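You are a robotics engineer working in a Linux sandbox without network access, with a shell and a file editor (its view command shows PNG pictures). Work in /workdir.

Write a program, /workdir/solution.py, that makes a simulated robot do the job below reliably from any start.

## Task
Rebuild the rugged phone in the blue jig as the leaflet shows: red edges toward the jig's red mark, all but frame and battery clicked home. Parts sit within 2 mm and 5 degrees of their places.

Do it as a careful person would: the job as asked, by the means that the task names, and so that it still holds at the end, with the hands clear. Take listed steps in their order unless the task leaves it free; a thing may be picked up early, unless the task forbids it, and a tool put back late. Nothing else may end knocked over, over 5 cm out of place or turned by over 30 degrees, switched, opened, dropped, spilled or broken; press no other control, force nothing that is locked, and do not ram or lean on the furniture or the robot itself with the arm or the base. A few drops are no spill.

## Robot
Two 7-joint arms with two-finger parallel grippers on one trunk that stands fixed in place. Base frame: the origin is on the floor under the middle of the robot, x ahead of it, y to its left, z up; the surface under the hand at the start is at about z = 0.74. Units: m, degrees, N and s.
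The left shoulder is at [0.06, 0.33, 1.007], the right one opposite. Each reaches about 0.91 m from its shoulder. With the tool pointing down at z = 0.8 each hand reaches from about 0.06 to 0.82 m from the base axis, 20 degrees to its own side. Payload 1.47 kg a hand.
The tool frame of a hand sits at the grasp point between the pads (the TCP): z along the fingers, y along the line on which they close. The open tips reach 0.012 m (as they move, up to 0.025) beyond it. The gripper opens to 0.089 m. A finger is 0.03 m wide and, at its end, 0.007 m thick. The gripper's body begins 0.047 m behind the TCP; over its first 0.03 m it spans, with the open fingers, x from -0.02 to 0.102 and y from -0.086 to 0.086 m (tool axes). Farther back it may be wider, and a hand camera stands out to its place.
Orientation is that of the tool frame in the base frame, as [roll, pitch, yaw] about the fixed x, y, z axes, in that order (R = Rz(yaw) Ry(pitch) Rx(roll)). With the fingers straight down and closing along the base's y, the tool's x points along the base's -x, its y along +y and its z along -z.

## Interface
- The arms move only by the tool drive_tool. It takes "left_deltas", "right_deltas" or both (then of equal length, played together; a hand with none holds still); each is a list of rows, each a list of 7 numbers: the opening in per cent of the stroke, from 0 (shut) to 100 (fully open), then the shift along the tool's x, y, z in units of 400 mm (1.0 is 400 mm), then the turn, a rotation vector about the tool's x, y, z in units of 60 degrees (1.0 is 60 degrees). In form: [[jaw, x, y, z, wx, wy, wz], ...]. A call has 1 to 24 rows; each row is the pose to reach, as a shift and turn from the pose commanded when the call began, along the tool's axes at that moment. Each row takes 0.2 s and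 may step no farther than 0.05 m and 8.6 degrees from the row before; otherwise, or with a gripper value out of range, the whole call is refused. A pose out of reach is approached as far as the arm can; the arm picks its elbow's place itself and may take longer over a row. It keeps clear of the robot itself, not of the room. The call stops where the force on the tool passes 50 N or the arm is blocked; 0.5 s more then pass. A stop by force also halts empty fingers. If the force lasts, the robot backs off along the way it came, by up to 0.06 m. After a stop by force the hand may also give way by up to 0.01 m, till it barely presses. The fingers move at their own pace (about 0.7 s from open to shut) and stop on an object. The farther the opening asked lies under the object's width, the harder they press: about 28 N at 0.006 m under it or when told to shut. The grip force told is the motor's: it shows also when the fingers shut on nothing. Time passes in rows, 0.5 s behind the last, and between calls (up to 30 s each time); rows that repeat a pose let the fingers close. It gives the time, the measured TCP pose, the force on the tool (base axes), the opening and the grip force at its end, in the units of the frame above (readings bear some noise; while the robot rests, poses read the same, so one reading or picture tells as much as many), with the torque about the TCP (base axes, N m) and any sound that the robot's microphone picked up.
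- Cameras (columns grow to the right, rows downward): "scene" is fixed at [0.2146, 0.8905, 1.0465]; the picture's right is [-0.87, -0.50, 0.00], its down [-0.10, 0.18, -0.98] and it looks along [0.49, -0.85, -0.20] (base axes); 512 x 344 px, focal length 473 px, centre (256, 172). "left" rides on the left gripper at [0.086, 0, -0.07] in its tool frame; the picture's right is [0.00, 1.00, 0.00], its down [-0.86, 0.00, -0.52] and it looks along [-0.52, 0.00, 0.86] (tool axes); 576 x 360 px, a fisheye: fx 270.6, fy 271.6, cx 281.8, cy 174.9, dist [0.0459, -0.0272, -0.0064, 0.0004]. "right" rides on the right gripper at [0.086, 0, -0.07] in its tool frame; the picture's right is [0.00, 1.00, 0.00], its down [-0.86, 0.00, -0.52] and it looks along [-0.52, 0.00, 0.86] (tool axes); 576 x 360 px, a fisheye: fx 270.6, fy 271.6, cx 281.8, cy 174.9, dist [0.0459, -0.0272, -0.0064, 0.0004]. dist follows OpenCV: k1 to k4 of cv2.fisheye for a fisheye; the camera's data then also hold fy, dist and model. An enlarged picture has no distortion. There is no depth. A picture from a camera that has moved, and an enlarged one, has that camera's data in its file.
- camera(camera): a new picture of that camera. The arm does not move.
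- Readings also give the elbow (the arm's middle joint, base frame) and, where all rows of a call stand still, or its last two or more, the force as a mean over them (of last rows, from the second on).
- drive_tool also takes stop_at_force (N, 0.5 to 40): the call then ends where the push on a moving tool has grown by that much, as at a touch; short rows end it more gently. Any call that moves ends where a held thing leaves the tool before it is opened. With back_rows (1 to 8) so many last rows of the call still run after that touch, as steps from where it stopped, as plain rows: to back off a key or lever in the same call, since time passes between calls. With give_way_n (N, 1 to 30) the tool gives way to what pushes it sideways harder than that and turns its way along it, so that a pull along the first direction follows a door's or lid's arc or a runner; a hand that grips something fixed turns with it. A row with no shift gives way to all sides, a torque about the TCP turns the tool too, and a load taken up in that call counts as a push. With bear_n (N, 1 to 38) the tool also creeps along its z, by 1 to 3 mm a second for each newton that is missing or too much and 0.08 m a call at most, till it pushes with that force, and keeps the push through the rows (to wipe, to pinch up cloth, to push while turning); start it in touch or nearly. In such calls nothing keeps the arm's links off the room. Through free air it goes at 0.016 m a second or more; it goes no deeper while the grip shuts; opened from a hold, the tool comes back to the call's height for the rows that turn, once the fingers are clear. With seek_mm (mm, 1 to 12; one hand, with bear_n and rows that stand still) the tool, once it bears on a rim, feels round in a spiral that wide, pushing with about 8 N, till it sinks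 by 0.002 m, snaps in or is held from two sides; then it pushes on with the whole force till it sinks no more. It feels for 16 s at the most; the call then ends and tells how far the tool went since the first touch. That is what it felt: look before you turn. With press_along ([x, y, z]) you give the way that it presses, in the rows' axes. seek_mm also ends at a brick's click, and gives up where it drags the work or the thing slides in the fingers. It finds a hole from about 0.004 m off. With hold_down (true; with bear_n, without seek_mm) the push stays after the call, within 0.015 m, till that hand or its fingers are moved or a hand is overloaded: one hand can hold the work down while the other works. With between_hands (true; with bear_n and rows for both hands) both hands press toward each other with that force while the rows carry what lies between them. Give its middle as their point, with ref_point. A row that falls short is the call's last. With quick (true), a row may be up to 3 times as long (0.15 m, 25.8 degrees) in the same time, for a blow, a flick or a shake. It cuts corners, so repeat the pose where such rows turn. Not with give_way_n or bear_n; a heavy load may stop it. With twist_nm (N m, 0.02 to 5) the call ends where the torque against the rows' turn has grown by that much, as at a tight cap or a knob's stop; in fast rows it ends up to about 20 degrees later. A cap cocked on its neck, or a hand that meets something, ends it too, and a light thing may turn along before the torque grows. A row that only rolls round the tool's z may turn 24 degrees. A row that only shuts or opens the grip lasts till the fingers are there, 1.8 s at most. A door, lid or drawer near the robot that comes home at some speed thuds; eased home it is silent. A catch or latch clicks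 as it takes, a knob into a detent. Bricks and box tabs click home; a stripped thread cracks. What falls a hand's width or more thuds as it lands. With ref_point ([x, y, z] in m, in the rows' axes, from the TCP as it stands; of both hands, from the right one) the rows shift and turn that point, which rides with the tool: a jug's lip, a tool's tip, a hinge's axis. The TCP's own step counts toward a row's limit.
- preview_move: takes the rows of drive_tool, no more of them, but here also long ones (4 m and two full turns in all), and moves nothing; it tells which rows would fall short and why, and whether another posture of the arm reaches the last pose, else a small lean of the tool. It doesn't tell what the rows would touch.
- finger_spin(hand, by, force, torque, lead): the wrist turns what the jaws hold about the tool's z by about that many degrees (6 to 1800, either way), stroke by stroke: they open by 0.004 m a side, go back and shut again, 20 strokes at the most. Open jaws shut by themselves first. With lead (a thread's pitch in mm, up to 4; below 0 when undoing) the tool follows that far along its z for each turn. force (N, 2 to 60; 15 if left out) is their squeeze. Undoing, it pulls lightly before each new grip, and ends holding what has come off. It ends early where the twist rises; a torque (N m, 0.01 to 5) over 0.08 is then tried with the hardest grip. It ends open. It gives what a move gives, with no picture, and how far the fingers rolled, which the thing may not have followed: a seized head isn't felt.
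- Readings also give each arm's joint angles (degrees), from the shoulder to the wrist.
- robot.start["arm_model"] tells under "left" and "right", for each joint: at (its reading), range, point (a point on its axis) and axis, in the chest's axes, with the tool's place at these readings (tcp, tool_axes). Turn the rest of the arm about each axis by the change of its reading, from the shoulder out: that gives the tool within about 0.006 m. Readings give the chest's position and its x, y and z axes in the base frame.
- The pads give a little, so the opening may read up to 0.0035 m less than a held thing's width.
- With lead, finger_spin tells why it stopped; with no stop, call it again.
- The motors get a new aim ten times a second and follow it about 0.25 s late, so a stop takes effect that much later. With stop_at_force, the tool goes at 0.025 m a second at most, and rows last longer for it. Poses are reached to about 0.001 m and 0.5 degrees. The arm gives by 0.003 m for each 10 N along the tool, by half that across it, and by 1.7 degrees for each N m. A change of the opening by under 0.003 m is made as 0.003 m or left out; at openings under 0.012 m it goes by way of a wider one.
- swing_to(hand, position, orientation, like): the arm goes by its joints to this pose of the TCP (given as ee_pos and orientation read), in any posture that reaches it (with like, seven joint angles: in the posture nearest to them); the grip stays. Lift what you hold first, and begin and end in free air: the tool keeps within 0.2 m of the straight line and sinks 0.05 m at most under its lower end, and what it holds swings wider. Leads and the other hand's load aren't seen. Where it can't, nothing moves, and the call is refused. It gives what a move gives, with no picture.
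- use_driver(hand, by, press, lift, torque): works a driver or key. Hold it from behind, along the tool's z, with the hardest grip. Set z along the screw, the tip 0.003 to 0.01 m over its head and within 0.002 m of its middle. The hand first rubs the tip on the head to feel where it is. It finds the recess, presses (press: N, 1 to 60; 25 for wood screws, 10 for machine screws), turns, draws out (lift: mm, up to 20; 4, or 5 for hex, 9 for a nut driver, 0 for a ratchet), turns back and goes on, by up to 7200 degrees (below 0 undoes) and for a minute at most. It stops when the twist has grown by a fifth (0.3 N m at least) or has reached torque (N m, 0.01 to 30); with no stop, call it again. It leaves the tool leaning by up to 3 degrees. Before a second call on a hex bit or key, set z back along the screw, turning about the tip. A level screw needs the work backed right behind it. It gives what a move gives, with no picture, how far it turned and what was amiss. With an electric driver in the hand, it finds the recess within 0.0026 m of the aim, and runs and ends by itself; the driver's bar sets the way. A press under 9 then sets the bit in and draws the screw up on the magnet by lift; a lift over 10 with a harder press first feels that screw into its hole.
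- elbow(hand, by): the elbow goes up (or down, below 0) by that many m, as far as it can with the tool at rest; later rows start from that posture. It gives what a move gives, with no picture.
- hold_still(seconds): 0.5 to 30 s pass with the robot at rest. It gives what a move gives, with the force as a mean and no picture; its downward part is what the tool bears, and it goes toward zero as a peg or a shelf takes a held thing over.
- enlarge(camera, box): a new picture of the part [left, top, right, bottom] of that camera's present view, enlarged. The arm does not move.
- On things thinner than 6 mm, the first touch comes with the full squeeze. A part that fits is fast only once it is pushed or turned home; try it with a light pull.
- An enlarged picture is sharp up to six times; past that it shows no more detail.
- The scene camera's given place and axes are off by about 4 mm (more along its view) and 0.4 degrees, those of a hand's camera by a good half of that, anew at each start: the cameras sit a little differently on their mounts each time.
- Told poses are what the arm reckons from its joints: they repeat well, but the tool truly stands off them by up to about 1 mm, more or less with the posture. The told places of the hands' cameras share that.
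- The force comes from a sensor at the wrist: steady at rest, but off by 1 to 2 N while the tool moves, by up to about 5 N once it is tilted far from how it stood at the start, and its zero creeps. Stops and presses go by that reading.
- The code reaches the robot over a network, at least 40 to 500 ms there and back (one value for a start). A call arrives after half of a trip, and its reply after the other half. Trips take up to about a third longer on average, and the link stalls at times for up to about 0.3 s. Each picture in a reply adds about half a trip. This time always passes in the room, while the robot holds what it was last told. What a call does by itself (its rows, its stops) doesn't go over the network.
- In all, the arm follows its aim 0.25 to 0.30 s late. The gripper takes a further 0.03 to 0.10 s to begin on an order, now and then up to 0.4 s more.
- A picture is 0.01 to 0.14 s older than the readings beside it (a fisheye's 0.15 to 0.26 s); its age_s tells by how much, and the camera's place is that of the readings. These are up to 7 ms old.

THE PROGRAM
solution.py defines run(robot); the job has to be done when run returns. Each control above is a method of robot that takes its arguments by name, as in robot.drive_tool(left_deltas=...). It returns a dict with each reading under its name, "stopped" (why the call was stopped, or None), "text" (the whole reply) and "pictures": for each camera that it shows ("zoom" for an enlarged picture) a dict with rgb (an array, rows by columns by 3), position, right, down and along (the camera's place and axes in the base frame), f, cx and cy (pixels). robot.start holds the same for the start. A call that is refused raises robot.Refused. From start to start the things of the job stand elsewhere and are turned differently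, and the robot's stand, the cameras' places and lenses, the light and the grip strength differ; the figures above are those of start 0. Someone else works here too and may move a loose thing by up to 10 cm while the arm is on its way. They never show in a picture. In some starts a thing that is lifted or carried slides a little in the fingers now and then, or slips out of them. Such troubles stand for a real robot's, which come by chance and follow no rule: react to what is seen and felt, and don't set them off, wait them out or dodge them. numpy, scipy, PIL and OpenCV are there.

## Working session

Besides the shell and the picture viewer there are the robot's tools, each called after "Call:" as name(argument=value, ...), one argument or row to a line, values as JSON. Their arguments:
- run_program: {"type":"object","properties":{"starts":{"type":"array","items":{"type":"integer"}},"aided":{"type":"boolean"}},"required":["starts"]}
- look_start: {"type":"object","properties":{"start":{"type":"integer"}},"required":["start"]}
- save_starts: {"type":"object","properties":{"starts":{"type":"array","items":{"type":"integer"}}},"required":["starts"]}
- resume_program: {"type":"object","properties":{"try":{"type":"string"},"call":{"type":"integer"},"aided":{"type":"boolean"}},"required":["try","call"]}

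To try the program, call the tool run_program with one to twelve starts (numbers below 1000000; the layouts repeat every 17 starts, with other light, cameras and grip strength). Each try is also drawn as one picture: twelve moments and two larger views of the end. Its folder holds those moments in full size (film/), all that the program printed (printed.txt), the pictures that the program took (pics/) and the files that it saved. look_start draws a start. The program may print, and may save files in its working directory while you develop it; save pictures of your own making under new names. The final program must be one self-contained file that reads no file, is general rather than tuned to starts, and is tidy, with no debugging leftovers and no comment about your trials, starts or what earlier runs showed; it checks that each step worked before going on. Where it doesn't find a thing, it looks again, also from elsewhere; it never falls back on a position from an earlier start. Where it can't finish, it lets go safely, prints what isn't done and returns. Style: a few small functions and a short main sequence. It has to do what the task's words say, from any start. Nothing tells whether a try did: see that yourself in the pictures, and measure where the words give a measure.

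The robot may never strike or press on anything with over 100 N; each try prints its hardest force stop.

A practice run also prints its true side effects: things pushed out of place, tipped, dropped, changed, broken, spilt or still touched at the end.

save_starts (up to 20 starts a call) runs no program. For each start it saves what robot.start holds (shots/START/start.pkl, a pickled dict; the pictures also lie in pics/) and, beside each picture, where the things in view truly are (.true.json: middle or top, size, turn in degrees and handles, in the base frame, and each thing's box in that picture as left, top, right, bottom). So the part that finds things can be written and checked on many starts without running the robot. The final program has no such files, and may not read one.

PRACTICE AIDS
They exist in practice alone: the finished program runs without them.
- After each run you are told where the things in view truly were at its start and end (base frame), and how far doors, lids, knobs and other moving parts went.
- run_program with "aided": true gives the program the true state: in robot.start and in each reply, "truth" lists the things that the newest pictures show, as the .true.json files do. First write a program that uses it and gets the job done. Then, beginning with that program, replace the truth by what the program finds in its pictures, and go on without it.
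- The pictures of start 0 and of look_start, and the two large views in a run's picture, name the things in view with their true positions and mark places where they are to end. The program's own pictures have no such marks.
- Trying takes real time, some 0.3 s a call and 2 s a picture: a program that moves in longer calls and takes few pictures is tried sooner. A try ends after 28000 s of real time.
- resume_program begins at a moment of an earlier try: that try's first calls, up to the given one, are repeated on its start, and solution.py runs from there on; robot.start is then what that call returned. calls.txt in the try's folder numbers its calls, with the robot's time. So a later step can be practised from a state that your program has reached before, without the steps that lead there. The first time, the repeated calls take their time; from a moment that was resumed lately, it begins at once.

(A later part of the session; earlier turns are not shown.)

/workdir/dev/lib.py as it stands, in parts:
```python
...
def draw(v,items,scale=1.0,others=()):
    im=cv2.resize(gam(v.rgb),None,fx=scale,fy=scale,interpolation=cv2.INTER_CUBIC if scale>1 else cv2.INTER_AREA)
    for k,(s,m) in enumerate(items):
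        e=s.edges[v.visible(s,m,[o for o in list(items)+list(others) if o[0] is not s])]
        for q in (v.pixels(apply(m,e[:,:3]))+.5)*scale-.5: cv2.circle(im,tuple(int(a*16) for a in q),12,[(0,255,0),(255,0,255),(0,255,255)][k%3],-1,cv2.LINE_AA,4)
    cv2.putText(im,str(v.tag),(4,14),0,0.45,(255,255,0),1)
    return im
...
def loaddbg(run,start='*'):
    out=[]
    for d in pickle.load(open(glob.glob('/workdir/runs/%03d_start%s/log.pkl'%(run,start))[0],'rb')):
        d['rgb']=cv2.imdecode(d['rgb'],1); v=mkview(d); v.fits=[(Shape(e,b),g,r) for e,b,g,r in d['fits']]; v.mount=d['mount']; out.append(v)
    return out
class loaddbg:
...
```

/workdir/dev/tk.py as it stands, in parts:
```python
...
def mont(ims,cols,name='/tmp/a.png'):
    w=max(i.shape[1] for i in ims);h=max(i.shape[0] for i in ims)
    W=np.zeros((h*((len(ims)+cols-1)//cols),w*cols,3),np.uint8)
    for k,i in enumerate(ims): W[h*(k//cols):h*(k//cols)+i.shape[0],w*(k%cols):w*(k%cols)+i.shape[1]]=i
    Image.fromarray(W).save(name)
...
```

```bash
cd /workdir/dev; cat t_dbg.py; cat t_drop.py; cat sd.py; cat sec.py; cat lib.py; ls ../runs/053_start14 | head -20; ls ../runs/053_start14/pics | wc -l; df -h /workdir | tail -1
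```

```text
import pickle, time, builtins
np.set_printoptions(suppress=True,precision=2,linewidth=200)
HOMES=(); LOG=[]; _F=open('dbg.txt','w'); CUR=['jig']; _H=[None]; _N=[0]
def say(*a): builtins.print(*a,file=_F,flush=True)
def print(*a): say('!!',*a); builtins.print(*a)
def six(m): return np.r_[m[:3,3],angles(m)]
_look=Hand.look
def look(self,place,radius):
    v=_look(self,place,radius); v.idx=len(LOG)
    LOG.append(dict(rgb=cv2.imencode('.jpg',v.rgb,[1,97,cv2.IMWRITE_JPEG_SAMPLING_FACTOR,cv2.IMWRITE_JPEG_SAMPLING_FACTOR_444])[1],f=v.focal,centre=v.centre,hand=v.hand,opening=v.opening,camera=v.camera,mount=self.mount,tag='%d %s'%(v.idx,CUR[0]),fits=[]))
    return v
Hand.look=look
_read=Hand.read
def read(self,reply):
    _read(self,reply); _H[0]=self; heard=[l for l in reply.get('text','').splitlines() if l.startswith('heard')]
    if self.side=='left' and (heard or reply['stopped'] or abs(reply['left_force'][2])>4 or 'reach' in reply['text']):
        say('    t%.0f'%reply['clock'],six(self.pose).round(1),'F',self.force.round(1),'w%.1f'%self.opening,*heard,str(reply['stopped']).split('): ')[-1].replace('the force on the tool changed by as much as was asked; the commanded pose now lies on the row\'s line, as far along as the tool got','touch')[:70])
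Hand.read=read
_search=search
def search(view,*a,**k):
    r=_search(view,*a,**k); search.last=r[0][0]; return r
_fit=fit
def fit(views,shape,guess,*a,**k):
    r=_fit(views,shape,guess,*a,**k); fit.last=r[1]
    if len(views)>1: say('  fit',six(r[0]),'%.2f'%r[1],six(r[2]))
    return r
_measure=measure
def measure(view,shape,guess,*a,**k):
    r=_measure(view,shape,guess,*a,**k)
    if r is None:
        say('  #%d measure FAILED %.2f %.2f'%(view.idx,search.last,fit.last)); LOG[view.idx]['fits'].append((shape.edges,shape.boxes,guess,guess)); return r
    LOG[view.idx]['fits'].append((shape.edges,shape.boxes,guess,r))
    say('  #%d measure'%view.idx,six(r),'d',six(inv(guess)@r)[:4],'%.2f %.2f'%(search.last,fit.last)); return r
_rec=recognise
def recognise(view,white,part,guess,reach,*a,**k):
    r=_rec(view,white,part,guess,reach,*a,**k)
    if reach<50: say('  rec #%d'%view.idx,*([] if part.is_upright else ['F%dx%d'%part.size[:2]]),' | '.join('%.2f %s'%(s,six(m)[:4].round()) for s,m in r))
    else: ALL.extend(r)
    return r
ALL=[]; _likely=Bench.likely
def likely(self,part):
    ALL.clear(); r=_likely(self,part); say('  rec all',' | '.join('%.2f %s'%(s,six(m)[:4].round()) for s,m in sorted(ALL,key=lambda q:-q[0]) if any(m is x for x in r))); return r
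Bench.likely=likely
_miss=miss
def miss(part,at,seat):
    r=_miss(part,at,seat); say('  miss %.2f'%r[1],six(inv(seat)@at)); return r
def _wrap(name):
    f=globals()[name]
    def g(*a,**k):
        part=a[1]; CUR[0]=part.name.split()[-1]+' '+name
        say(('\n== ' if name=='install' else ' ')+name,part.name,'t%.0f'%_H[0].reply['clock'],'J',np.round(_H[0].reply['left_joint angles']),*a[2:3] if name in('pick','drag','stage','shove') else ())
        r=f(*a,**k)
        if name=='feel_height': say('  z %.2f'%part.at[2,3])
        if name=='press':
            h=a[0].hand
            for turn in HOMES:
                h.move(pose(h.aim[:3,3],angles(a[0].jig.at)[0]+turn),jaw=min(88,width_of(part,turn)+14),rest=4)
                say('  HOME',turn); CUR[0]=part.name.split()[-1]+' home'; q=compare(a[0],part,a[0].jig.at@pose(part.seat),3)
                if q[0] is not None: miss(part,*q)
        if name=='pick': say('  held',six(r),'w%.1f'%_H[0].opening)
        return r
    globals()[name]=g
for _n in ('pick','place','press','feel_height','drag','stage','loosen','roll'):
    if _n in globals(): _wrap(_n)
_run=run
def run(robot):
    t=time.time()
    try: _run(robot)
    except Exception as e:
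        import traceback; say(traceback.format_exc()); builtins.print('CRASH',repr(e)[:150])
    finally:
        pickle.dump(LOG,open('log.pkl','wb')); say('real',time.time()-t,'cpu',time.process_time())

_level=Bench.level
def level(self):
    n=len(self.heights); _level(self)
    if len(self.heights)>n: say('  heights',self.heights)
Bench.level=level

_persist=persist
def persist(bench,part,step):
    CUR[0]=part.name.split()[-1]; say('\n== install',part.name,'t%.0f'%_H[0].reply['clock'],'J',np.round(_H[0].reply['left_joint angles']))
    return _persist(bench,part,step)
_obst=obstacles
def obstacles(views,white,part):
    r=_obst(views,white,part); LOG[-1]['stereo']=(part.name,part.at.copy(),white); say('  stereo #%d'%(len(LOG)-1),len(r),
        ' | '.join(' '.join('%.0f'%crowding(r,part,Grip(t,l)) for t in (0,90,180,270)) for l in (0,20,45))); return r

_locate=Bench.locate
def locate(self,part):
    r=_locate(self,part); say('  LOCATED','upright' if r.is_upright else 'TUMBLED %s'%(r.size,),six(r.at)[:4].round()); return r
Bench.locate=locate
_park=Hand.park
def park(self):
    _park(self); say('  parked',np.round(self.joints))
Hand.park=park


import random
_rng=random.Random(); _done=set(); SEED=3; WHO=lambda part: part.body and _rng.random()<0.75
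_carry=carry
def carry(bench,part,held,goal):
    h=bench.hand
    if not _done: _rng.seed(int(bench.white[0]*1000)+SEED); _done.add(0)
    new=part.name not in _done; _done.add(part.name)
    if new and WHO(part) and h.reply['clock']<4500:
        there=goal@inv(held); d=np.linalg.norm((there-h.aim)[:2,3]); r=_rng.uniform(0,d); c=there[:2,3].copy()
        _move=Hand.move
        def move(self,goal=None,jaw=None,step=40.0,rest=0,**o):
            a,b=self.aim[:2,3],goal[:2,3]; da,db=np.linalg.norm(a-c),np.linalg.norm(b-c)
            if db<r:
                Hand.move=_move
                k=np.clip((da-r)/max(da-db,1e-6),0,1); yaw=self.heading+k*(unwound(angles(goal)[0])-self.heading)
                _move(self,pose((*(a+k*(b-a)),goal[2,3]),yaw,angles(goal)[1]),jaw,step,1)
                let_go(self)
                raise Trouble('DROP')
            return _move(self,goal,jaw,step,rest,**o)
        Hand.move=move
        try: return _carry(bench,part,held,goal)
        finally:
            Hand.move=_move; say('  DROP',six(inv(bench.jig.at)@part.at))
    return _carry(bench,part,held,goal)
def print(*a):
    say('!!',*a)
    if 'DROP' not in a[0]: builtins.print(*a)
_pers=persist
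def persist(bench,part,step):
    try: _pers(bench,part,step)
    except Trouble:
        say('!! GIVEN UP',part.name); builtins.print('GIVEN UP',part.name)
        bench.misled=[]
        if part.radius>25: raise
_PART=[None]; _inst=install
def install(bench,part):
    _PART[0]=part; part.n=getattr(part,'n',0)+1
    if part.n>8: raise Trouble('TEST: too many')
    return _inst(bench,part)
_lk=Hand.look
def look(self,place,radius):
    rb=self.robot; en=rb.enlarge
    class R:
        def __getattr__(s,n): return getattr(rb,n)
        def enlarge(s,**k):
            r=en(**k); R.last=r; return r
    self.robot=R()
    try: v=_lk(self,place,radius)
    finally: self.robot=rb
    T=R.last.get('truth') or []
    if isinstance(T,dict): T=T.get('things') or sum((x if isinstance(x,list) else x.get('things',[]) for x in T.values() if isinstance(x,(list,dict))),[])
    p=_PART[0]
    for t in T:
        if p is not None and t.get('name')==p.name and p.name in _done:
            if (t.get('tilt',0),t['centre'])!=getattr(p,'tilt',0): say('  TRUE tilt',t.get('tilt'),t['centre']); p.tilt=t.get('tilt',0),t['centre']
            LOG[-1]['true']=t
    return v
Hand.look=look
from lib import *
import sys
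V=loaddbg(int(sys.argv[1]),sys.argv[2]); cols=int(sys.argv[3]); size=int(sys.argv[4])
mont([draw(V[abs(int(i))],[(s,r) for s,g,r in V[int(i)].fits] if int(i)>0 else [],size/576) for i in sys.argv[5:]],cols)
import sys,re
# sec.py run start pattern : the log of one part, without HOME views and reference measures
L=open('/workdir/runs/%03d_start%s/dbg.txt'%(int(sys.argv[1]),sys.argv[2])).read().split('\n== ')
for sec in L:
    if sys.argv[3] in sec.split('\n')[0]:
        ls=sec.split('  HOME')[0].split('\n'); out=[]; last=None
        for l in ls:
            m=re.match(r'  #(\d+) measure',l)
            if m:
                if m.group(1)==last and 'FAIL' not in l: continue
                last=m.group(1)
            if l.startswith(' feel_h'): continue
            l=re.sub(r' +',' ',l).replace('[ ','[').replace(' ]',']').replace(' None','')
            out.append(l[:150])
        print('\n'.join(out))
import glob,pickle
exec(''.join(open(f).read() for f in sorted(glob.glob('/workdir/dev/src/*.py'))))
from tk import mont,gam,grid
np.set_printoptions(suppress=True,precision=2,linewidth=200)
def mkview(d,mount=np.eye(4)):
    if 'camera' in d:
        c=d['camera']; p=dict(rgb=d['rgb'],f=d['f'],cx=d['centre'][0]+.5,cy=d['centre'][1]+.5,position=c[:3,3]/1000,right=c[:3,0],down=c[:3,1],along=c[:3,2]); v=View(p,d['hand'],d['opening'],mount)
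    else:
        H=np.eye(4)
        if 'tcp' in d: H[:3,:3]=d['R']; H[:3,3]=d['tcp']; H=H@FLIP
        else:
            A=np.array([d['right'],d['down'],d['along']]); H[:3,:3]=A.T@LENS_AXES; H[:3,3]=np.array(d['position'])*1000-H[:3,:3]@LENS
        v=View(d,H,d.get('w',88.7),mount)
    v.tag=d.get('tag'); return v
def loadlog(run,mount=np.eye(4)): return [mkview(d,mount) for d in pickle.load(open(glob.glob('/workdir/runs/%03d_*/log.pkl'%run)[0],'rb'))]
def six(m): return np.r_[m[:3,3],angles(m)]
def draw(v,items,scale=1.0,others=()):
    im=cv2.resize(gam(v.rgb),None,fx=scale,fy=scale,interpolation=cv2.INTER_CUBIC if scale>1 else cv2.INTER_AREA)
    for k,(s,m) in enumerate(items):
        e=s.edges[v.visible(s,m,[o for o in list(items)+list(others) if o[0] is not s])]
        for q in (v.pixels(apply(m,e[:,:3]))+.5)*scale-.5: cv2.circle(im,tuple(int(a*16) for a in q),12,[(0,255,0),(255,0,255),(0,255,255)][k%3],-1,cv2.LINE_AA,4)
    cv2.putText(im,str(v.tag),(4,14),0,0.45,(255,255,0),1)
    return im
import json
def loadrun(run,start,mount=np.eye(4)): return [mkview(d,mount) for d in pickle.load(open('/workdir/runs/%03d_start%d/log.pkl'%(run,start),'rb'))]
def truth(s):
    T={}
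    for f in glob.glob(f'/workdir/shots/{s}/pics/*.true.json'):
        for t in json.load(open(f))['things']: T[t['name']]=pose((t['centre'][0]*1000,t['centre'][1]*1000,t['foot_top_z'][0]*1000),t['yaw']+180)
    if 'finger sensor' not in T: T['finger sensor']=T['card hatch']@pose((52,0,0))
    if 'vibration motor' not in T: T['vibration motor']=T['lens cover']@pose((52,0,0))
    if 'earpiece' not in T: T['earpiece']=T['large shield']@pose((52,0,0))
    return T
def mosaic(views,x0,x1,y0,y1,res,z=755):
    X,Y=np.meshgrid(np.arange(x1,x0,-res),np.arange(y1,y0,-res),indexing='ij'); G=np.dstack([X,Y,0*X+z])
    out=np.zeros(G.shape,np.uint8); best=np.zeros(X.shape)
    for v in views:
        p=v.pixels(G).astype(np.float32); m=v.margin(p); im=cv2.remap(v.rgb,p[...,0],p[...,1],cv2.INTER_LINEAR)
        out[m>best]=im[m>best]; best=np.maximum(best,m)
    return out
def loaddbg(run,start='*'):
    out=[]
    for d in pickle.load(open(glob.glob('/workdir/runs/%03d_start%s/log.pkl'%(run,start))[0],'rb')):
        d['rgb']=cv2.imdecode(d['rgb'],1); v=mkview(d); v.fits=[(Shape(e,b),g,r) for e,b,g,r in d['fits']]; v.mount=d['mount']; out.append(v)
    return out
class loaddbg:
    def __init__(self,run,start='*'): self.L=pickle.load(open(glob.glob('/workdir/runs/%03d_start%s/log.pkl'%(run,start))[0],'rb'))
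    def __len__(self): return len(self.L)
    def __getitem__(self,i):
        if isinstance(i,slice): return [self[k] for k in range(*i.indices(len(self.L)))]
        d=dict(self.L[i]); d['rgb']=cv2.imdecode(d['rgb'],1); v=mkview(d); v.fits=[(Shape(e,b),g,r) for e,b,g,r in d['fits']]; v.mount=d['mount']; return v
calls.txt
dbg.txt
film
film.png
log.pkl
pics
printed.txt
solution.py
3004
/dev/vda        252G   14G   68G  17% /
```

```bash
cd /workdir/dev; sed -n 492,600p ../runs/053_start14/dbg.txt | sed -E 's/ +/ /g; s/\[ /[/g; s/ \]/]/g' | cut -c1-150
```

```text
== install vibration motor t1544 J [-118. -54. 113. 103. 56. 65. 65.]
 rec all 0.61 [773. 406. 751. 90.]
 rec #168 0.68 [774. 407. 751. 90.]
 LOCATED upright [774. 407. 751. 90.]
 stage vibration motor t1551 J [-101. -12. 90. 124. 34. 29. -33.] Grip(turn=-90, lean=20)
 pick vibration motor t1554 J [-51. -43. 64. 140. 52. 39. -20.] Grip(turn=-90, lean=20)
 feel_height vibration motor t1554 J [-51. -43. 64. 140. 52. 39. -20.]
 t1576 [777. 407.2 784.1 0.4 19.8 -0.1] F [0.8 -0.4 0.5] w0.0 touch
 z 751.12
 #170 measure [773.02 407.09 751.12 90.39 -0. 0.] d [0.18 0.52 0. -0.] 0.64 0.68
 held [-12.14 0. -24.94 90. -0. 20.] w10.1
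 DROP [143.84 -77.61 -7.99 0.39 0. 0.]
!! vibration motor: DROP
 parked [-49. -30. 30. 131. 15. 76. -26.]
 TRUE tilt 90 [0.703, 0.352, 0.749]
 rec #171 0.08 [703. 351. 744. 90.]
 rec #171 F10x10 0.35 [704. 351. 744. 90.]
 rec #171 F5x10 0.49 [703. 353. 744. 7.]
 rec all 0.67 [661. 407. 751. 0.]
 rec #188 0.03 [661. 408. 751. 0.]
 rec #188 F10x10 0.41 [662. 408. 751. 0.]
 rec #188 F5x10 0.63 [661. 408. 751. -2.]
 LOCATED TUMBLED (5.1, 10, 10) [661. 408. 751. -2.]
 loosen vibration motor t1667 J [-64. -0. 56. 126. 12. 24. -17.]
 rec #189 F5x10 0.61 [658. 407. 751. 2.]
 rec #190 F5x10 0.63 [661. 409. 751. 2.]
 stereo #190 170 0 0 0 0 | 0 0 0 0 | 0 0 0 0
 stage vibration motor t1673 J [-64. 3. 50. 123. 12. 26. -24.] Grip(turn=0, lean=0.0)
 pick vibration motor t1677 J [-44. -35. 59. 141. 40. 33. -12.] Grip(turn=0, lean=0.0)
 feel_height vibration motor t1677 J [-44. -35. 59. 141. 40. 33. -12.]
 t1697 [660.6 407.7 775. -1.8 -0. -0.2] F [0.6 -0.4 0.6] w0.0 touch
 z 740.90
 #192 measure [666.5 408.05 740.9 -1.5 0. 0.] d [5.47 0.4 0. 0.52] 0.51 0.67
 t1705 [665.5 407.7 769.2 -1.3 -0. -0.2] F [1. -0.3 0.5] w16.7 touch
 held [1. 0. -28.4 0. -0. 0.] w9.5
 t1718 [594.6 342.1 795.5 0.4 -0.2 1.6] F [-5. 24.5 2.6] w10.8 heard: pop, pop None
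 t1719 [593.6 338.7 802. 0.3 -0.6 1.3] F [-7.6 20.7 1.4] w11.2 heard: pop None
 t1724 [481.8 149.8 806.2 88.6 -1.5 -0.2] F [0.8 -0.4 -1.6] w10.1 heard: pop None
 t1730 [481.6 167.7 769.8 89.5 -0.3 -0.2] F [1.1 -0.5 0.2] w9.5 touch
 parked [-48. -30. 29. 131. 15. 76. -26.]
 rec #193 0.07 [483. 165. 740. 90.]
 rec #193 F10x10 0.40 [481. 165. 740. 90.]
 rec #193 F5x10 0.52 [481. 165. 740. 88.]
 TRUE tilt 90 [0.794, 0.144, 0.745]
 rec all 0.57 [612. 151. 751. 90.] | 0.51 [484. 166. 751. 87.] | 0.45 [484. 276. 751. 90.] | 0.43 [535. 108. 751. 90.] | 0.43 [697. 22. 751. 0.]
 rec #210 0.11 [589. 176. 751. 90.]
 rec #210 F10x10 0.08 [605. 173. 751. 90.]
 rec #210 F5x10 0.23 [606. 171. 751. 88.]
 rec #211 0.02 [483. 165. 751. 87.]
 rec #211 F10x10 0.39 [482. 164. 751. 87.]
 rec #211 F5x10 0.65 [482. 165. 751. 91.]
 rec #212 0.14 [482. 278. 751. 90.]
 rec #212 F10x10 0.44 [482. 278. 751. 90.]
 rec #212 F5x10 0.36 [499. 293. 751. 7.]
 rec #213 0.10 [534. 110. 751. 90.]
 rec #213 F10x10 0.45 [534. 110. 751. 90.]
 rec #213 F5x10 0.50 [557. 87. 751. 0.]
 rec #214 -0.06 [698. 24. 751. 0.]
 rec #214 F10x10 0.24 [698. 24. 751. 0.]
 rec #214 F5x10 0.39 [697. 22. 751. -2.]
 LOCATED TUMBLED (5.1, 10, 10) [481. 165. 740. 88.]
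 roll vibration motor t1818 J [-88. -34. 111. 104. 25. 36. 17.]
 pick vibration motor t1818 J [-88. -34. 111. 104. 25. 36. 17.] Grip(turn=np.int64(180), lean=65)
 feel_height vibration motor t1818 J [-88. -34. 111. 104. 25. 36. 17.]
 t1837 [481.1 178.9 774.6 -92.1 65.2 -0.5] F [1. -0.6 0.8] w0.0 touch
 z 740.55
 #215 measure [481.64 166.11 740.55 88.54 0. 0.] d [1.11 -0.37 -0. 0.98] 0.50 0.57
 t1845 [481.9 180. 768. -91.2 65.1 -0.1] F [-1. -0.3 5.4] w16.7 touch
 held [-19.15 0. -24.2 -180. 65. -0.] w9.5
 t1853 [481.3 152.5 773.6 -91.4 -7.2 0.1] F [0.7 -0.1 -0.6] w9.5 touch
 parked [-49. -31. 30. 131. 15. 76. -26.]
 rec #216 0.05 [483. 168. 741. 89.]
 rec #216 F10x10 0.40 [481. 169. 741. 89.]
 rec #216 F5x10 0.53 [482. 168. 741. 86.]
 rec all 0.64 [483. 167. 751. 87.] | 0.47 [531. 111. 751. 90.]
 rec #233 0.07 [484. 168. 751. 87.]
 rec #233 F10x10 0.41 [482. 168. 751. 87.]
 rec #233 F5x10 0.66 [483. 168. 751. 91.]
 rec #234 0.13 [532. 111. 751. 90.]
 rec #234 F10x10 0.45 [533. 111. 751. 90.]
 rec #234 F5x10 0.47 [554. 88. 751. 176.]
 LOCATED TUMBLED (5.1, 10, 10) [482. 168. 741. 86.]
 roll vibration motor t1932 J [-45. -33. 71. 134. 31. 32. 8.]
 pick vibration motor t1932 J [-45. -33. 71. 134. 31. 32. 8.] Grip(turn=np.int64(180), lean=65)
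 feel_height vibration motor t1932 J [-45. -33. 71. 134. 31. 32. 8.]
 t1947 [482.8 180.9 775.1 -93.3 64.9 -0.6] F [0.8 -0.8 0.8] w0.0 touch
 z 741.05
 #235 measure [482.36 168.99 741.05 87.66 0. 0.] d [1.28 -0.63 -0. 1.53] 0.51 0.60
 t1955 [483. 183.2 768.5 -92.6 65.3 0.3] F [0.9 -0.4 0.8] w16.7 touch
 held [-19.05 0. -24.46 -180. 65. -0.] w9.5
 t1964 [481.6 155.5 773.7 -92.5 -7.4 0.1] F [0.9 -0.3 -1.] w9.5 touch
 parked [-48. -30. 30. 131. 15. 77. -26.]
 rec #236 0.09 [483. 171. 741. 88.]
 rec #236 F10x10 0.43 [482. 172. 741. 88.]
 rec #236 F5x10 0.59 [482. 171. 741. 92.]
 rec all 0.60 [484. 171. 751. 87.] | 0.45 [482. 117. 751. 87.] | 0.42 [489. 284. 751. 90.] | 0.42 [550. 276. 751. 0.] | 0.42 [533. 114. 751. 90.]
 rec #253 0.06 [484. 171. 751. 87.]
 rec #253 F10x10 0.43 [482. 171. 751. 87.]
 rec #253 F5x10 0.64 [483. 171. 751. 91.]
 rec #254 -0.07 [478. 116. 751. 87.]
 rec #254 F10x10 0.34 [480. 114. 751. 87.]
 rec #254 F5x10 0.51 [482. 114. 751. -3.]
 rec #255 0.10 [488. 284. 751. 90.]
 rec #255 F10x10 0.44 [488. 284. 751. 90.]
 rec #255 F5x10 0.32 [489. 281. 751. 176.]
 rec #256 -0.10 [536. 291. 751. 0.]
 rec #256 F10x10 0.19 [536. 291. 751. 0.]
 rec #256 F5x10 0.41 [545. 288. 751. -2.]
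 rec #257 0.13 [532. 113. 751. 90.]
```

```bash
cd /workdir/dev; python3 sd.py 53 14 3 400 -171 -188 -191 -192 -193 -215
```

```text
(no output)
```

View /tmp/a.png

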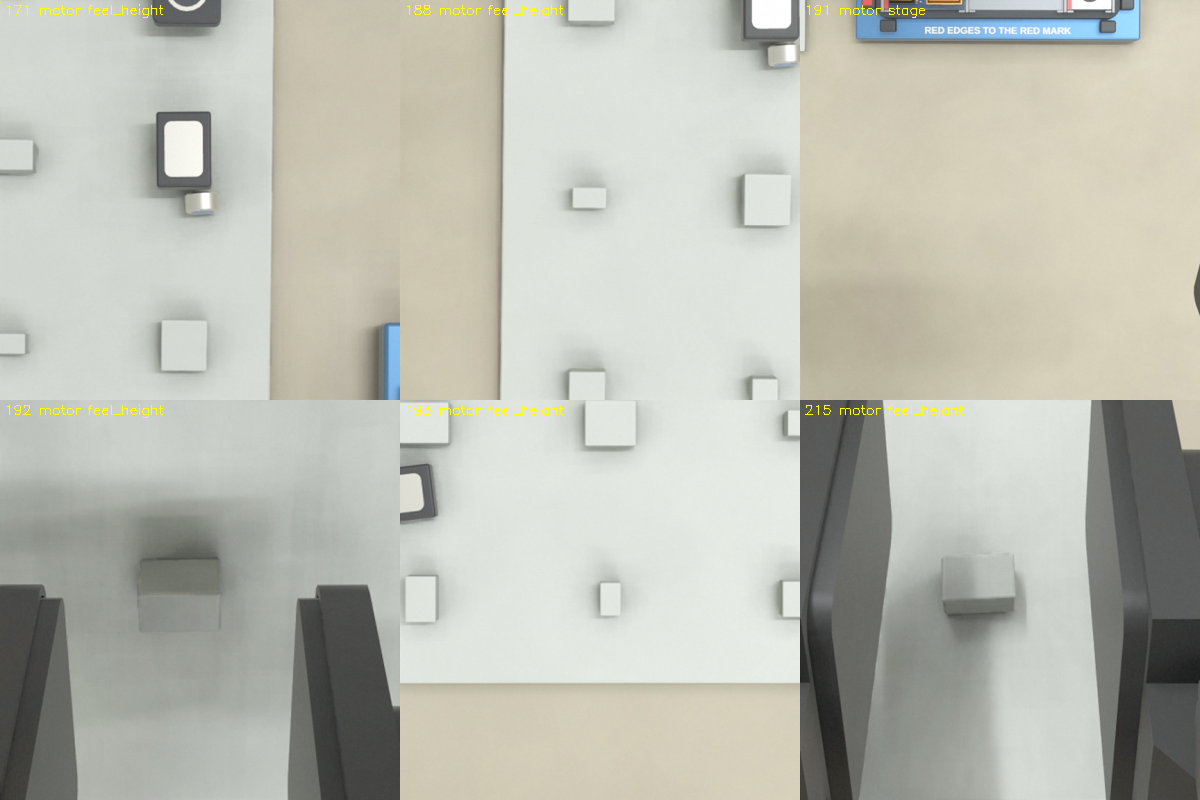

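```bash
cd /workdir/dev; python3 sec.py 53 2 'large shield' | grep -v '^ rec #' | head -90
```

```text
install large shield t1766 J [-115. -52. 110. 109. 56. 62. 61.]
 rec all 0.56 [542. 355. 751. 85.]
 rec all 0.59 [600. 353. 751. 81.] | 0.59 [842. 541. 751. 178.] | 0.58 [668. 30. 751. 90.] | 0.48 [841. 180. 751. 0.] | 0.47 [542. 336. 751. 83.]
 LOCATED TUMBLED (4.2, 20, 18) [843. 541. 751. -180.]
 stage large shield t1878 J [-35. -23. 34. 144. 29. 26. -22.] Grip(turn=-180, lean=32)
 pick large shield t1881 J [-26. -40. 45. 151. 34. 33. -6.] Grip(turn=-180, lean=32)
 t1909 [842.4 540.4 793.4 -0.2 32.1 -0.2] F [-1.8 1.1 2.8] w0.0 touch
 z 746.85
 #226 measure [848.22 540.02 746.85 -179.84 -0. 0.] d [-5.45 0.77 0. 0.] 0.42 0.30
 t1916 [847.2 539.5 798.8 -0.2 32.1 -0.2] F [-1.5 0.9 2.5] w26.7 touch
!! large shield: the fingers met something
 parked [-49. -30. 30. 131. 15. 77. -26.]
 rec all 0.55 [650. 30. 751. 90.] | 0.55 [600. 353. 751. 81.] | 0.46 [584. 36. 751. 0.] | 0.46 [844. 123. 751. 177.] | 0.43 [843. 67. 751. 177.]
 LOCATED TUMBLED (4.2, 20, 18) [849. 541. 747. 179.]
 stage large shield t2022 J [-86. -31. 106. 110. 27. 34. 11.] Grip(turn=-180, lean=32)
 pick large shield t2026 J [-27. -41. 46. 150. 35. 33. -6.] Grip(turn=-180, lean=32)
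 t2053 [848.4 540.5 795.1 -1. 31.8 0.1] F [-1.4 1.5 2.9] w0.0 touch
 z 748.55
 #250 measure [854.03 538.75 748.55 -179.14 -0. 0.] d [-4.86 2.17 0. 1.88] 0.39 0.30
 t2060 [852.3 539.1 797.3 0.5 31.7 0.1] F [-3. 1.3 2.7] w26.7 touch
!! large shield: the fingers met something
 parked [-49. -31. 30. 131. 15. 77. -26.]
 rec all 0.67 [668. 30. 751. 90.] | 0.59 [600. 353. 751. 85.] | 0.50 [585. 50. 751. 89.] | 0.48 [845. 292. 751. 0.]
 LOCATED TUMBLED (18, 20, 4.2) [859. 580. 749. -179.]
 stage large shield t2163 J [-52. -2. 56. 127. -2. 23. 6.] Grip(turn=-180, lean=38)
 pick large shield t2167 J [-25. -40. 44. 151. 32. 32. -3.] Grip(turn=-180, lean=38)
 t2194 [855. 580.9 800.2 0.4 37.5 0.4] F [-2.5 1.7 3.] w0.0 touch
 z 767.59
 #273 measure FAILED 0.05 0.09
!! large shield: it does not lie loose where it was seen
 parked [-50. -31. 31. 131. 16. 77. -26.]
 rec all 0.60 [600. 354. 751. 81.] | 0.59 [650. 30. 751. 90.] | 0.49 [679. 30. 751. 0.] | 0.48 [543. 336. 751. 83.] | 0.47 [844. 292. 751. 0.]
 LOCATED TUMBLED (18, 20, 4.2) [848. 600. 768. -179.]
 stage large shield t2306 J [-70. -5. 74. 127. 5. 24. 1.] Grip(turn=-180, lean=38)
 pick large shield t2310 J [-30. -43. 49. 150. 39. 35. -9.] Grip(turn=-180, lean=38)
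 t2343 [845. 600.5 783.2 0.5 37.7 -0.] F [-2.4 2.1 2.4] w0.0 touch
 z 750.59
 #297 measure FAILED 0.23 0.21
!! large shield: it does not lie loose where it was seen
 parked [-49. -31. 30. 131. 15. 77. -26.]
 rec all 0.57 [650. 30. 751. 90.] | 0.53 [601. 352. 751. 81.] | 0.46 [584. 36. 751. 0.] | 0.46 [845. 34. 751. 0.] | 0.45 [846. 59. 751. 0.]
 LOCATED TUMBLED (4.2, 20, 18) [850. 642. 751. 180.]
 stage large shield t2454 J [-86. -32. 106. 109. 28. 35. 11.] Grip(turn=-180, lean=44)
 pick large shield t2459 J [-28. -41. 47. 150. 37. 34. -7.] Grip(turn=-180, lean=44)
 t2491 [844.9 642.5 782.2 -0.1 43.8 -0.4] F [-2.9 1.3 3.1] w0.0 touch
 z 736.24
 #321 measure [852.36 642.02 736.24 -179.03 -0. -0.] d [-2.29 0.33 0. 1.4] 0.33 0.43
 t2498 [845.4 641.9 784.7 0.9 44.2 -0.] F [-2.4 1.6 2.7] w26.7 touch
!! large shield: the fingers met something
 parked [-49. -30. 30. 131. 15. 77. -26.]
 rec all 0.67 [668. 30. 751. 90.] | 0.60 [600. 354. 751. 81.] | 0.52 [584. 36. 751. 180.] | 0.49 [545. 335. 751. 83.]
 LOCATED TUMBLED (4.2, 20, 18) [859. 640. 736. -177.]
 stage large shield t2603 J [-25. -20. 24. 144. 19. 24. -15.] Grip(turn=-180, lean=44)
 pick large shield t2607 J [-18. -36. 38. 152. 23. 30. 3.] Grip(turn=-180, lean=44)
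 t2635 [852.5 639.6 795.4 3.2 44.2 0.2] F [-3.3 1.3 4.1] w0.0
 t2637 [852.3 639.6 794.4 3.3 44. 0.2] F [-3.2 1.7 3.1] w0.0 touch
 z 748.44
 #344 measure [861.35 640.23 748.44 -179.27 -0. 0.] d [-2.74 -0.35 0. -2.77] 0.41 0.59
 t2643 [855.2 640.4 800.5 0.6 44. 0.2] F [-2. 1.6 3.] w26.7 touch
!! large shield: the fingers met something
 parked [-50. -31. 31. 131. 16. 77. -27.]
 rec all 0.61 [600. 354. 751. 81.] | 0.56 [650. 30. 751. 90.] | 0.49 [722. 14. 751. 0.] | 0.48 [844. 292. 751. 0.] | 0.47 [583. 21. 751. 0.]
 LOCATED TUMBLED (4.2, 20, 18) [852. 643. 748. 180.]
 stage large shield t2752 J [-72. -34. 98. 114. 28. 36. 16.] Grip(turn=-180, lean=44)
 pick large shield t2757 J [-28. -42. 47. 151. 36. 34. -7.] Grip(turn=-180, lean=44)
 t2789 [846.8 643. 783.2 -0.4 44.1 0.] F [-3.3 2.4 3.] w0.0 touch
 z 737.24
 #368 measure [854.01 642.87 737.24 -179.65 -0. -0.] d [-1.58 -0.01 0. 0.8] 0.34 0.42
 t2796 [847.1 643. 784.4 0.4 44.1 -0.1] F [-3.8 2. 3.1] w26.7 touch
!! large shield: the fingers met something
 parked [-50. -30. 31. 130. 15. 77. -26.]
 rec all 0.54 [600. 353. 751. 81.] | 0.54 [650. 30. 751. 90.] | 0.46 [844. 123. 751. 177.] | 0.45 [584. 36. 751. 0.] | 0.45 [845. 30. 751. 180.]
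 LOCATED TUMBLED (18, 20, 4.2) [879. 603. 737. -90.]
 stage large shield t2904 J [-84. -44. 100. 104. 43. 42. 5.] Grip(turn=90, lean=44)
 pick large shield t2908 J [-36. -48. 54. 149. 48. 39. -15.] Grip(turn=90, lean=44)
 t2934 [870.5 602.1 822.7 0.4 43.7 -0.5] F [-5.2 3.2 5.6] w0.0 touch
!! large shield: the hand was stopped on its way
 parked [-50. -31. 30. 131. 16. 77. -26.]
!! large shield: TEST: too many
 parked [-46. -30. 28. 131. 14. 76. -25.]
!! large shield: TEST: too many
 parked [-49. -30. 30. 131. 15. 77. -26.]
!! large shield: TEST: too many
 parked [-46. -30. 28. 131. 14. 76. -25.]
!! large shield: TEST: too many
 parked [-49. -30. 30. 131. 15. 77. -26.]
!! large shield: TEST: too many
 parked [-46. -30. 28. 131. 14. 76. -25.]
!! large shield: TEST: too many
 parked [-49. -30. 30. 131. 15. 77. -26.]
```

```bash
cd /workdir/dev; python3 sec.py 53 7 'large shield' | grep -v '^ rec #' | head -70
```

```text
install large shield t1047 J [-105. -50. 104. 120. 58. 61. 59.]
 rec all 0.29 [617. 359. 751. 90.] | 0.29 [527. 113. 751. 0.] | 0.26 [610. 40. 751. 90.] | 0.26 [527. 310. 751. 180.] | 0.23 [543. 49. 751. 180.]
 rec all 0.64 [617. 358. 751. 90.] | 0.59 [627. 40. 751. 90.] | 0.49 [719. 70. 751. 89.] | 0.47 [543. 49. 751. 0.] | 0.47 [789. 140. 751. 0.]
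 LOCATED TUMBLED (18, 20, 4.2) [617. 359. 751. 90.]
 pick large shield t1163 J [-86. -19. 104. 119. 14. 28. 12.] Grip(turn=180, lean=0.0)
 t1181 [617.5 358.3 781.5 -90.1 -0.1 -0.2] F [-0.5 0.1 0.2] w0.0 touch
 z 753.20
 #135 measure [615.44 354.93 753.21 89.11 -0.01 0.] d [-3.88 1.89 0.01 -0.78] 0.56 0.64
!! large shield: it was not gripped
 parked [-48. -30. 30. 131. 15. 77. -26.]
 rec all 0.61 [784. 162. 751. 178.] | 0.60 [788. 261. 751. 178.] | 0.60 [789. 287. 751. 178.] | 0.60 [778. 31. 751. 178.] | 0.59 [780. 81. 751. 178.]
 LOCATED TUMBLED (18, 20, 4.2) [616. 359. 753. 89.]
 loosen large shield t1287 J [-87. -27. 107. 112. 22. 32. 13.]
 stereo #159 1077 15 11 15 11 | 7 4 13 8 | 11 1 9 2
 stage large shield t1294 J [-49. 0. 40. 126. 12. 24. -19.] Grip(turn=90, lean=20)
 pick large shield t1297 J [-21. -54. 44. 157. 40. 41. -7.] Grip(turn=90, lean=20)
 t1316 [612.3 358.7 785. 179. 20. 0.2] F [-0.7 -0.3 0.2] w0.0 touch
 z 752.92
 #161 measure [613.46 358.95 752.9 89.07 -0. 0.01] d [0.02 2.3 -0.02 0.02] 0.50 0.48
!! large shield: it was not gripped
 t1326 [610.3 358.7 782.9 179. 20. 0.1] F [-0.2 -0.3 0.] w16.1 touch
 parked [-48. -30. 30. 131. 15. 77. -26.]
 rec all 0.68 [615. 360. 751. 90.] | 0.65 [627. 39. 751. 90.] | 0.59 [796. 539. 751. 0.] | 0.55 [542. 49. 751. 90.] | 0.53 [556. 358. 751. 0.]
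 LOCATED TUMBLED (18, 20, 4.2) [615. 360. 753. 89.]
 loosen large shield t1432 J [-42. -6. 38. 131. 13. 23. -13.]
 stereo #185 1128 17 15 17 15 | 11 4 16 12 | 14 1 12 1
 stage large shield t1438 J [-45. -0. 35. 126. 12. 24. -19.] Grip(turn=0, lean=20)
 pick large shield t1442 J [-19. -53. 42. 158. 37. 39. -4.] Grip(turn=0, lean=20)
 t1460 [616.3 363.8 785.3 88.8 20. 0.1] F [-0.7 0.2 0.] w0.0 touch
 z 753.22
 #187 measure [614.31 359.95 753.2 89.08 0.02 0.] d [-0.35 1.13 -0.02 0.06] 0.52 0.59
!! large shield: it was not gripped
 t1470 [615. 363.1 782.5 89.3 20. 0.1] F [-0.4 -0.3 0.3] w22.0 touch
 parked [-49. -30. 30. 131. 15. 77. -26.]
 rec all 0.59 [627. 40. 751. 90.] | 0.53 [615. 369. 751. 89.] | 0.47 [543. 34. 751. 0.] | 0.47 [719. 69. 751. 89.] | 0.47 [633. 86. 751. 89.]
 LOCATED upright [616. 361. 753. 89.]
 loosen large shield t1575 J [-88. -25. 108. 113. 18. 31. 15.]
 stereo #211 1220 13 11 13 11 | 6 3 12 9 | 11 1 9 0
 pick large shield t1582 J [-46. -0. 36. 126. 11. 24. -18.] Grip(turn=180, lean=0.0)
 t1595 [616.4 361. 782.2 -91.1 -0. -0.1] F [-0.4 -0.4 -0.1] w0.0 touch
 z 753.90
 #212 measure FAILED 0.21 0.20
!! large shield: it does not lie loose where it was seen
 parked [-49. -30. 30. 131. 15. 77. -26.]
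 rec all 0.61 [627. 41. 751. 90.] | 0.61 [789. 271. 751. 178.] | 0.60 [785. 172. 751. 178.] | 0.60 [788. 247. 751. 178.] | 0.60 [778. 30. 751. 178.]
 LOCATED upright [616. 361. 754. 89.]
 loosen large shield t1700 J [-88. -34. 109. 105. 27. 37. 15.]
 stereo #236 1213 14 13 14 13 | 9 2 14 12 | 13 2 11 1
 stage large shield t1706 J [-51. -0. 41. 125. 12. 25. -19.] Grip(turn=90, lean=20)
 pick large shield t1710 J [-23. -55. 45. 157. 42. 42. -8.] Grip(turn=90, lean=20)
 t1728 [611.8 360.5 785. 179.4 20.1 -0.2] F [-0.2 -0.7 0.1] w0.0 touch
 z 752.92
 #238 measure FAILED 0.26 0.32
!! large shield: it does not lie loose where it was seen
 parked [-46. -30. 28. 131. 14. 76. -25.]
 rec all 0.69 [627. 40. 751. 90.] | 0.58 [796. 539. 751. 0.] | 0.53 [556. 358. 751. 0.] | 0.52 [543. 49. 751. 0.]
 LOCATED upright [615. 361. 753. 89.]
 loosen large shield t1831 J [-57. -39. 84. 123. 38. 38. 9.]
 stereo #261 1205 18 16 18 16 | 11 2 17 15 | 16 2 14 0
 t1852 [612.2 360.7 785.5 179. 20.1 -0.1] F [-0.5 0.1 0.4] w0.0 touch
 z 753.42
 #262 measure FAILED 0.26 0.35
!! large shield: it does not lie loose where it was seen
 parked [-49. -30. 30. 131. 15. 77. -26.]
 rec all 0.57 [610. 40. 751. 90.] | 0.51 [615. 370. 751. 89.] | 0.47 [639. 39. 751. 0.] | 0.47 [789. 136. 751. 0.] | 0.47 [543. 49. 751. 0.]
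 LOCATED upright [615. 361. 753. 89.]
 loosen large shield t1960 J [-51. -17. 83. 125. -1. 31. 36.]
 stereo #286 1172 14 12 14 12 | 8 3 13 12 | 12 3 10 1
 stage large shield t1966 J [-27. 0. 17. 125. 12. 25. -19.] Grip(turn=180, lean=45)
 pick large shield t1970 J [-10. -48. 34. 158. 24. 36. 4.] Grip(turn=180, lean=45)
```

```bash
cd /workdir/dev; python3 sec.py 53 2 'large shield' | head -24; python3 sec.py 53 7 'large shield' | head -32; grep -n -i -A3 'large shield' ../runs/053_start7/printed.txt | head -5
```

```text
install large shield t1766 J [-115. -52. 110. 109. 56. 62. 61.]
 rec all 0.56 [542. 355. 751. 85.]
 rec #203 0.23 [540. 345. 751. 173.]
 rec all 0.59 [600. 353. 751. 81.] | 0.59 [842. 541. 751. 178.] | 0.58 [668. 30. 751. 90.] | 0.48 [841. 180. 751. 0.] | 0.47 [542. 336. 751. 83.]
 rec #220 0.27 [601. 354. 751. -6.]
 rec #220 F18x20 0.58 [597. 354. 751. 84.]
 rec #220 F4x20 0.46 [601. 362. 751. 83.]
 rec #220 F4x18 0.36 [601. 362. 751. 85.]
 rec #221 0.12 [850. 514. 751. -180.]
 rec #221 F18x20 0.25 [850. 525. 751. -180.]
 rec #221 F4x20 0.58 [843. 541. 751. -180.]
 rec #221 F4x18 0.44 [842. 541. 751. -178.]
 rec #222 0.23 [669. 31. 751. 180.]
 rec #222 F18x20 0.53 [669. 31. 751. -0.]
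 rec #222 F4x20 0.40 [679. 30. 751. -0.]
 rec #222 F4x18 0.44 [679. 30. 751. -0.]
 rec #223 0.17 [849. 162. 751. -90.]
 rec #223 F18x20 0.31 [849. 162. 751. 90.]
 rec #223 F4x20 0.48 [841. 164. 751. -1.]
 rec #223 F4x18 0.41 [841. 191. 751. 0.]
 rec #224 0.26 [542. 349. 751. 86.]
 rec #224 F18x20 0.49 [541. 349. 751. 83.]
 rec #224 F4x20 0.51 [541. 336. 751. 82.]
 rec #224 F4x18 0.49 [542. 336. 751. 83.]
install large shield t1047 J [-105. -50. 104. 120. 58. 61. 59.]
 rec all 0.29 [617. 359. 751. 90.] | 0.29 [527. 113. 751. 0.] | 0.26 [610. 40. 751. 90.] | 0.26 [527. 310. 751. 180.] | 0.23 [543. 49. 751. 180.]
 rec #109 0.28 [614. 360. 751. -0.]
 rec #110 0.30 [527. 112. 751. -0.]
 rec #111 0.24 [628. 41. 751. -0.]
 rec #112 0.23 [528. 310. 751. 180.]
 rec #113 0.19 [542. 32. 751. -90.]
 rec all 0.64 [617. 358. 751. 90.] | 0.59 [627. 40. 751. 90.] | 0.49 [719. 70. 751. 89.] | 0.47 [543. 49. 751. 0.] | 0.47 [789. 140. 751. 0.]
 rec #130 0.32 [618. 360. 751. -0.]
 rec #130 F18x20 0.57 [617. 359. 751. 90.]
 rec #130 F4x20 0.42 [616. 368. 751. 89.]
 rec #130 F4x18 0.36 [617. 368. 751. 90.]
 rec #131 0.24 [628. 41. 751. -0.]
 rec #131 F18x20 0.51 [628. 41. 751. -0.]
 rec #131 F4x20 0.40 [612. 52. 751. 89.]
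 rec #131 F4x18 0.41 [629. 47. 751. 90.]
 rec #132 0.17 [692. 45. 751. -1.]
 rec #132 F18x20 0.40 [692. 52. 751. -1.]
 rec #132 F4x20 0.38 [690. 70. 751. 88.]
 rec #132 F4x18 0.36 [747. 77. 751. 89.]
 rec #133 0.19 [543. 49. 751. -0.]
 rec #133 F18x20 0.42 [543. 33. 751. -0.]
 rec #133 F4x20 0.44 [543. 56. 751. -90.]
 rec #133 F4x18 0.44 [544. 56. 751. -90.]
 rec #134 0.18 [794. 161. 751. -3.]
 rec #134 F18x20 0.38 [794. 161. 751. -3.]
 rec #134 F4x20 0.45 [787. 159. 751. -1.]
 rec #134 F4x18 0.46 [787. 160. 751. 0.]
 LOCATED TUMBLED (18, 20, 4.2) [617. 359. 751. 90.]
 pick large shield t1163 J [-86. -19. 104. 119. 14. 28. 12.] Grip(turn=180, lean=0.0)
 t1181 [617.5 358.3 781.5 -90.1 -0.1 -0.2] F [-0.5 0.1 0.2] w0.0 touch
 z 753.20
2:large shield: it was not gripped
3:large shield: it was not gripped
4:large shield: it was not gripped
5:large shield: it does not lie loose where it was seen
6:large shield: it does not lie loose where it was seen
```

```bash
cd /workdir/dev; cat > /tmp/v.py <<'E'
from lib import *
A=loaddbg(53,'2'); B=loaddbg(53,'7')
mont([draw(v,[],400/576) for v in (A[203],A[220],A[221],B[109],B[135],B[134])],3)
E
cp /tmp/v.py v_.py; python3 v_.py; grep -n 'DROP\|TRUE\|== install\|heard' ../runs/053_start2/dbg.txt | head -40 | cut -c1-120;  grep -n 'DROP\|TRUE\|== install\|heard' ../runs/053_start7/dbg.txt | head -30 | cut -c1-120
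```

```text
3:== install jig t11 J [-49. -30.  30. 131.  15.  77. -26.]
14:== install screen frame t104 J [-128.  -24.  137.  112.   21.   51.  -91.]
25:  TRUE tilt 0 [0.575, 0.212, 0.764]
30:  TRUE tilt 0 [0.576, 0.21, 0.76]
35:  TRUE tilt 0 [0.575, 0.21, 0.756]
45:== install logic board t178 J [-137.  -29.  148.  114.   22.   43.  -92.]
59:  TRUE tilt 0 [0.573, 0.229, 0.763]
71:  TRUE tilt 0 [0.573, 0.23, 0.763]
76:  TRUE tilt 0 [0.419, 0.171, 0.742]
88:  TRUE tilt 0 [0.419, 0.17, 0.742]
95:  TRUE tilt 0 [0.462, 0.261, 0.742]
112:  TRUE tilt 0 [0.423, 0.165, 0.742]
126:  TRUE tilt 0 [0.574, 0.253, 0.771]
131:  TRUE tilt 0 [0.575, 0.254, 0.762]
147:    t481 [575.1 254.3 787.   90.1   0.3  -0.9] F [ 0.2  0.7 18.2] w0.0 heard: snap None
149:== install charging board t484 J [-110.  -56.  106.  112.   61.   65.   60.]
160:  TRUE tilt 0 [0.575, 0.155, 0.769]
165:  TRUE tilt 0 [0.575, 0.155, 0.763]
178:  TRUE tilt 0 [0.575, 0.156, 0.763]
183:  TRUE tilt 0 [0.575, 0.156, 0.762]
194:    t573 [574.7 155.8 787.2  90.3  -0.1  -0.7] F [-0.   0.5 16.2] w0.0 heard: snap None
196:== install wide camera t576 J [-103.  -59.  106.  106.   62.   68.   71.]
211:  DROP [82.46 25.31 -0.69 -3.18  0.01  0.  ]
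212:!! wide camera: DROP
232:  TRUE tilt 180 [0.42, 0.167, 0.743]
246:  TRUE tilt 90 [0.421, 0.168, 0.745]
260:  TRUE tilt 0 [0.419, 0.17, 0.743]
276:  TRUE tilt 0 [0.572, 0.266, 0.774]
281:  TRUE tilt 0 [0.573, 0.267, 0.766]
294:    t861 [571.8 267.9 791.9  89.6  -0.   -0.6] F [-0.1 -0.7 11.4] w0.0 heard: snap None
296:== install earpiece t864 J [-110.  -56.  105.  113.   61.   65.   58.]
307:  TRUE tilt 0 [0.558, 0.267, 0.772]
312:  TRUE tilt 0 [0.556, 0.268, 0.766]
320:  TRUE tilt 180 [0.538, 0.264, 0.755]
433:  TRUE tilt 180 [0.512, 0.261, 0.743]
452:  TRUE tilt 90 [0.419, 0.176, 0.744]
467:  TRUE tilt 0 [0.418, 0.176, 0.743]
484:  TRUE tilt 1 [0.558, 0.267, 0.774]
489:  TRUE tilt 1 [0.559, 0.267, 0.766]
494:  TRUE tilt 1 [0.559, 0.266, 0.766]
3:== install jig t9 J [-48. -30.  29. 131.  15.  77. -26.]
14:== install screen frame t97 J [-106.  -22.  118.  123.   26.   49.  -95.]
25:  TRUE tilt 0 [0.525, 0.211, 0.764]
30:  TRUE tilt 0 [0.525, 0.21, 0.756]
40:== install logic board t162 J [-97. -54. 103. 121.  62.  62.  64.]
51:  TRUE tilt 0 [0.525, 0.254, 0.77]
56:  TRUE tilt 0 [0.525, 0.254, 0.762]
61:  TRUE tilt 0 [0.526, 0.253, 0.762]
76:    t241 [524.6 254.4 786.9  90.1   0.3  -0.7] F [-1.6 -0.3 18.6] w0.0 heard: snap None
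78:== install charging board t244 J [-100.  -54.  101.  123.   62.   63.   58.]
89:  TRUE tilt 0 [0.525, 0.155, 0.77]
94:  TRUE tilt 0 [0.525, 0.155, 0.763]
99:  TRUE tilt 0 [0.525, 0.155, 0.762]
109:    t312 [525.2 155.7 786.8  89.6  -0.2  -0.7] F [ 0.9 -1.2 16.8] w0.0 heard: snap None
111:== install wide camera t315 J [-93. -57. 102. 117.  63.  66.  70.]
126:  DROP [91.77 10.71 -8.   -0.48  0.   -0.  ]
127:!! wide camera: DROP
129:  TRUE tilt 180 [0.501, 0.346, 0.747]
143:  TRUE tilt 180 [0.5, 0.346, 0.747]
148:  TRUE tilt 180 [0.374, 0.176, 0.743]
162:  TRUE tilt 90 [0.374, 0.18, 0.745]
176:  TRUE tilt 0 [0.374, 0.182, 0.743]
192:  TRUE tilt 0 [0.522, 0.268, 0.774]
197:  TRUE tilt 0 [0.522, 0.268, 0.766]
208:    t584 [522.2 266.9 791.6  90.2   0.1  -0.2] F [-1.6 -1.1 10.2] w0.0 heard: snap None
210:== install earpiece t586 J [-99. -56.  98. 124.  64.  66.  55.]
221:  DROP [155.74 -18.06  -7.99  -0.58   0.    -0.  ]
222:!! earpiece: DROP
224:  TRUE tilt 0 [0.539, 0.367, 0.747]
244:  TRUE tilt 0 [0.379, 0.178, 0.743]
```

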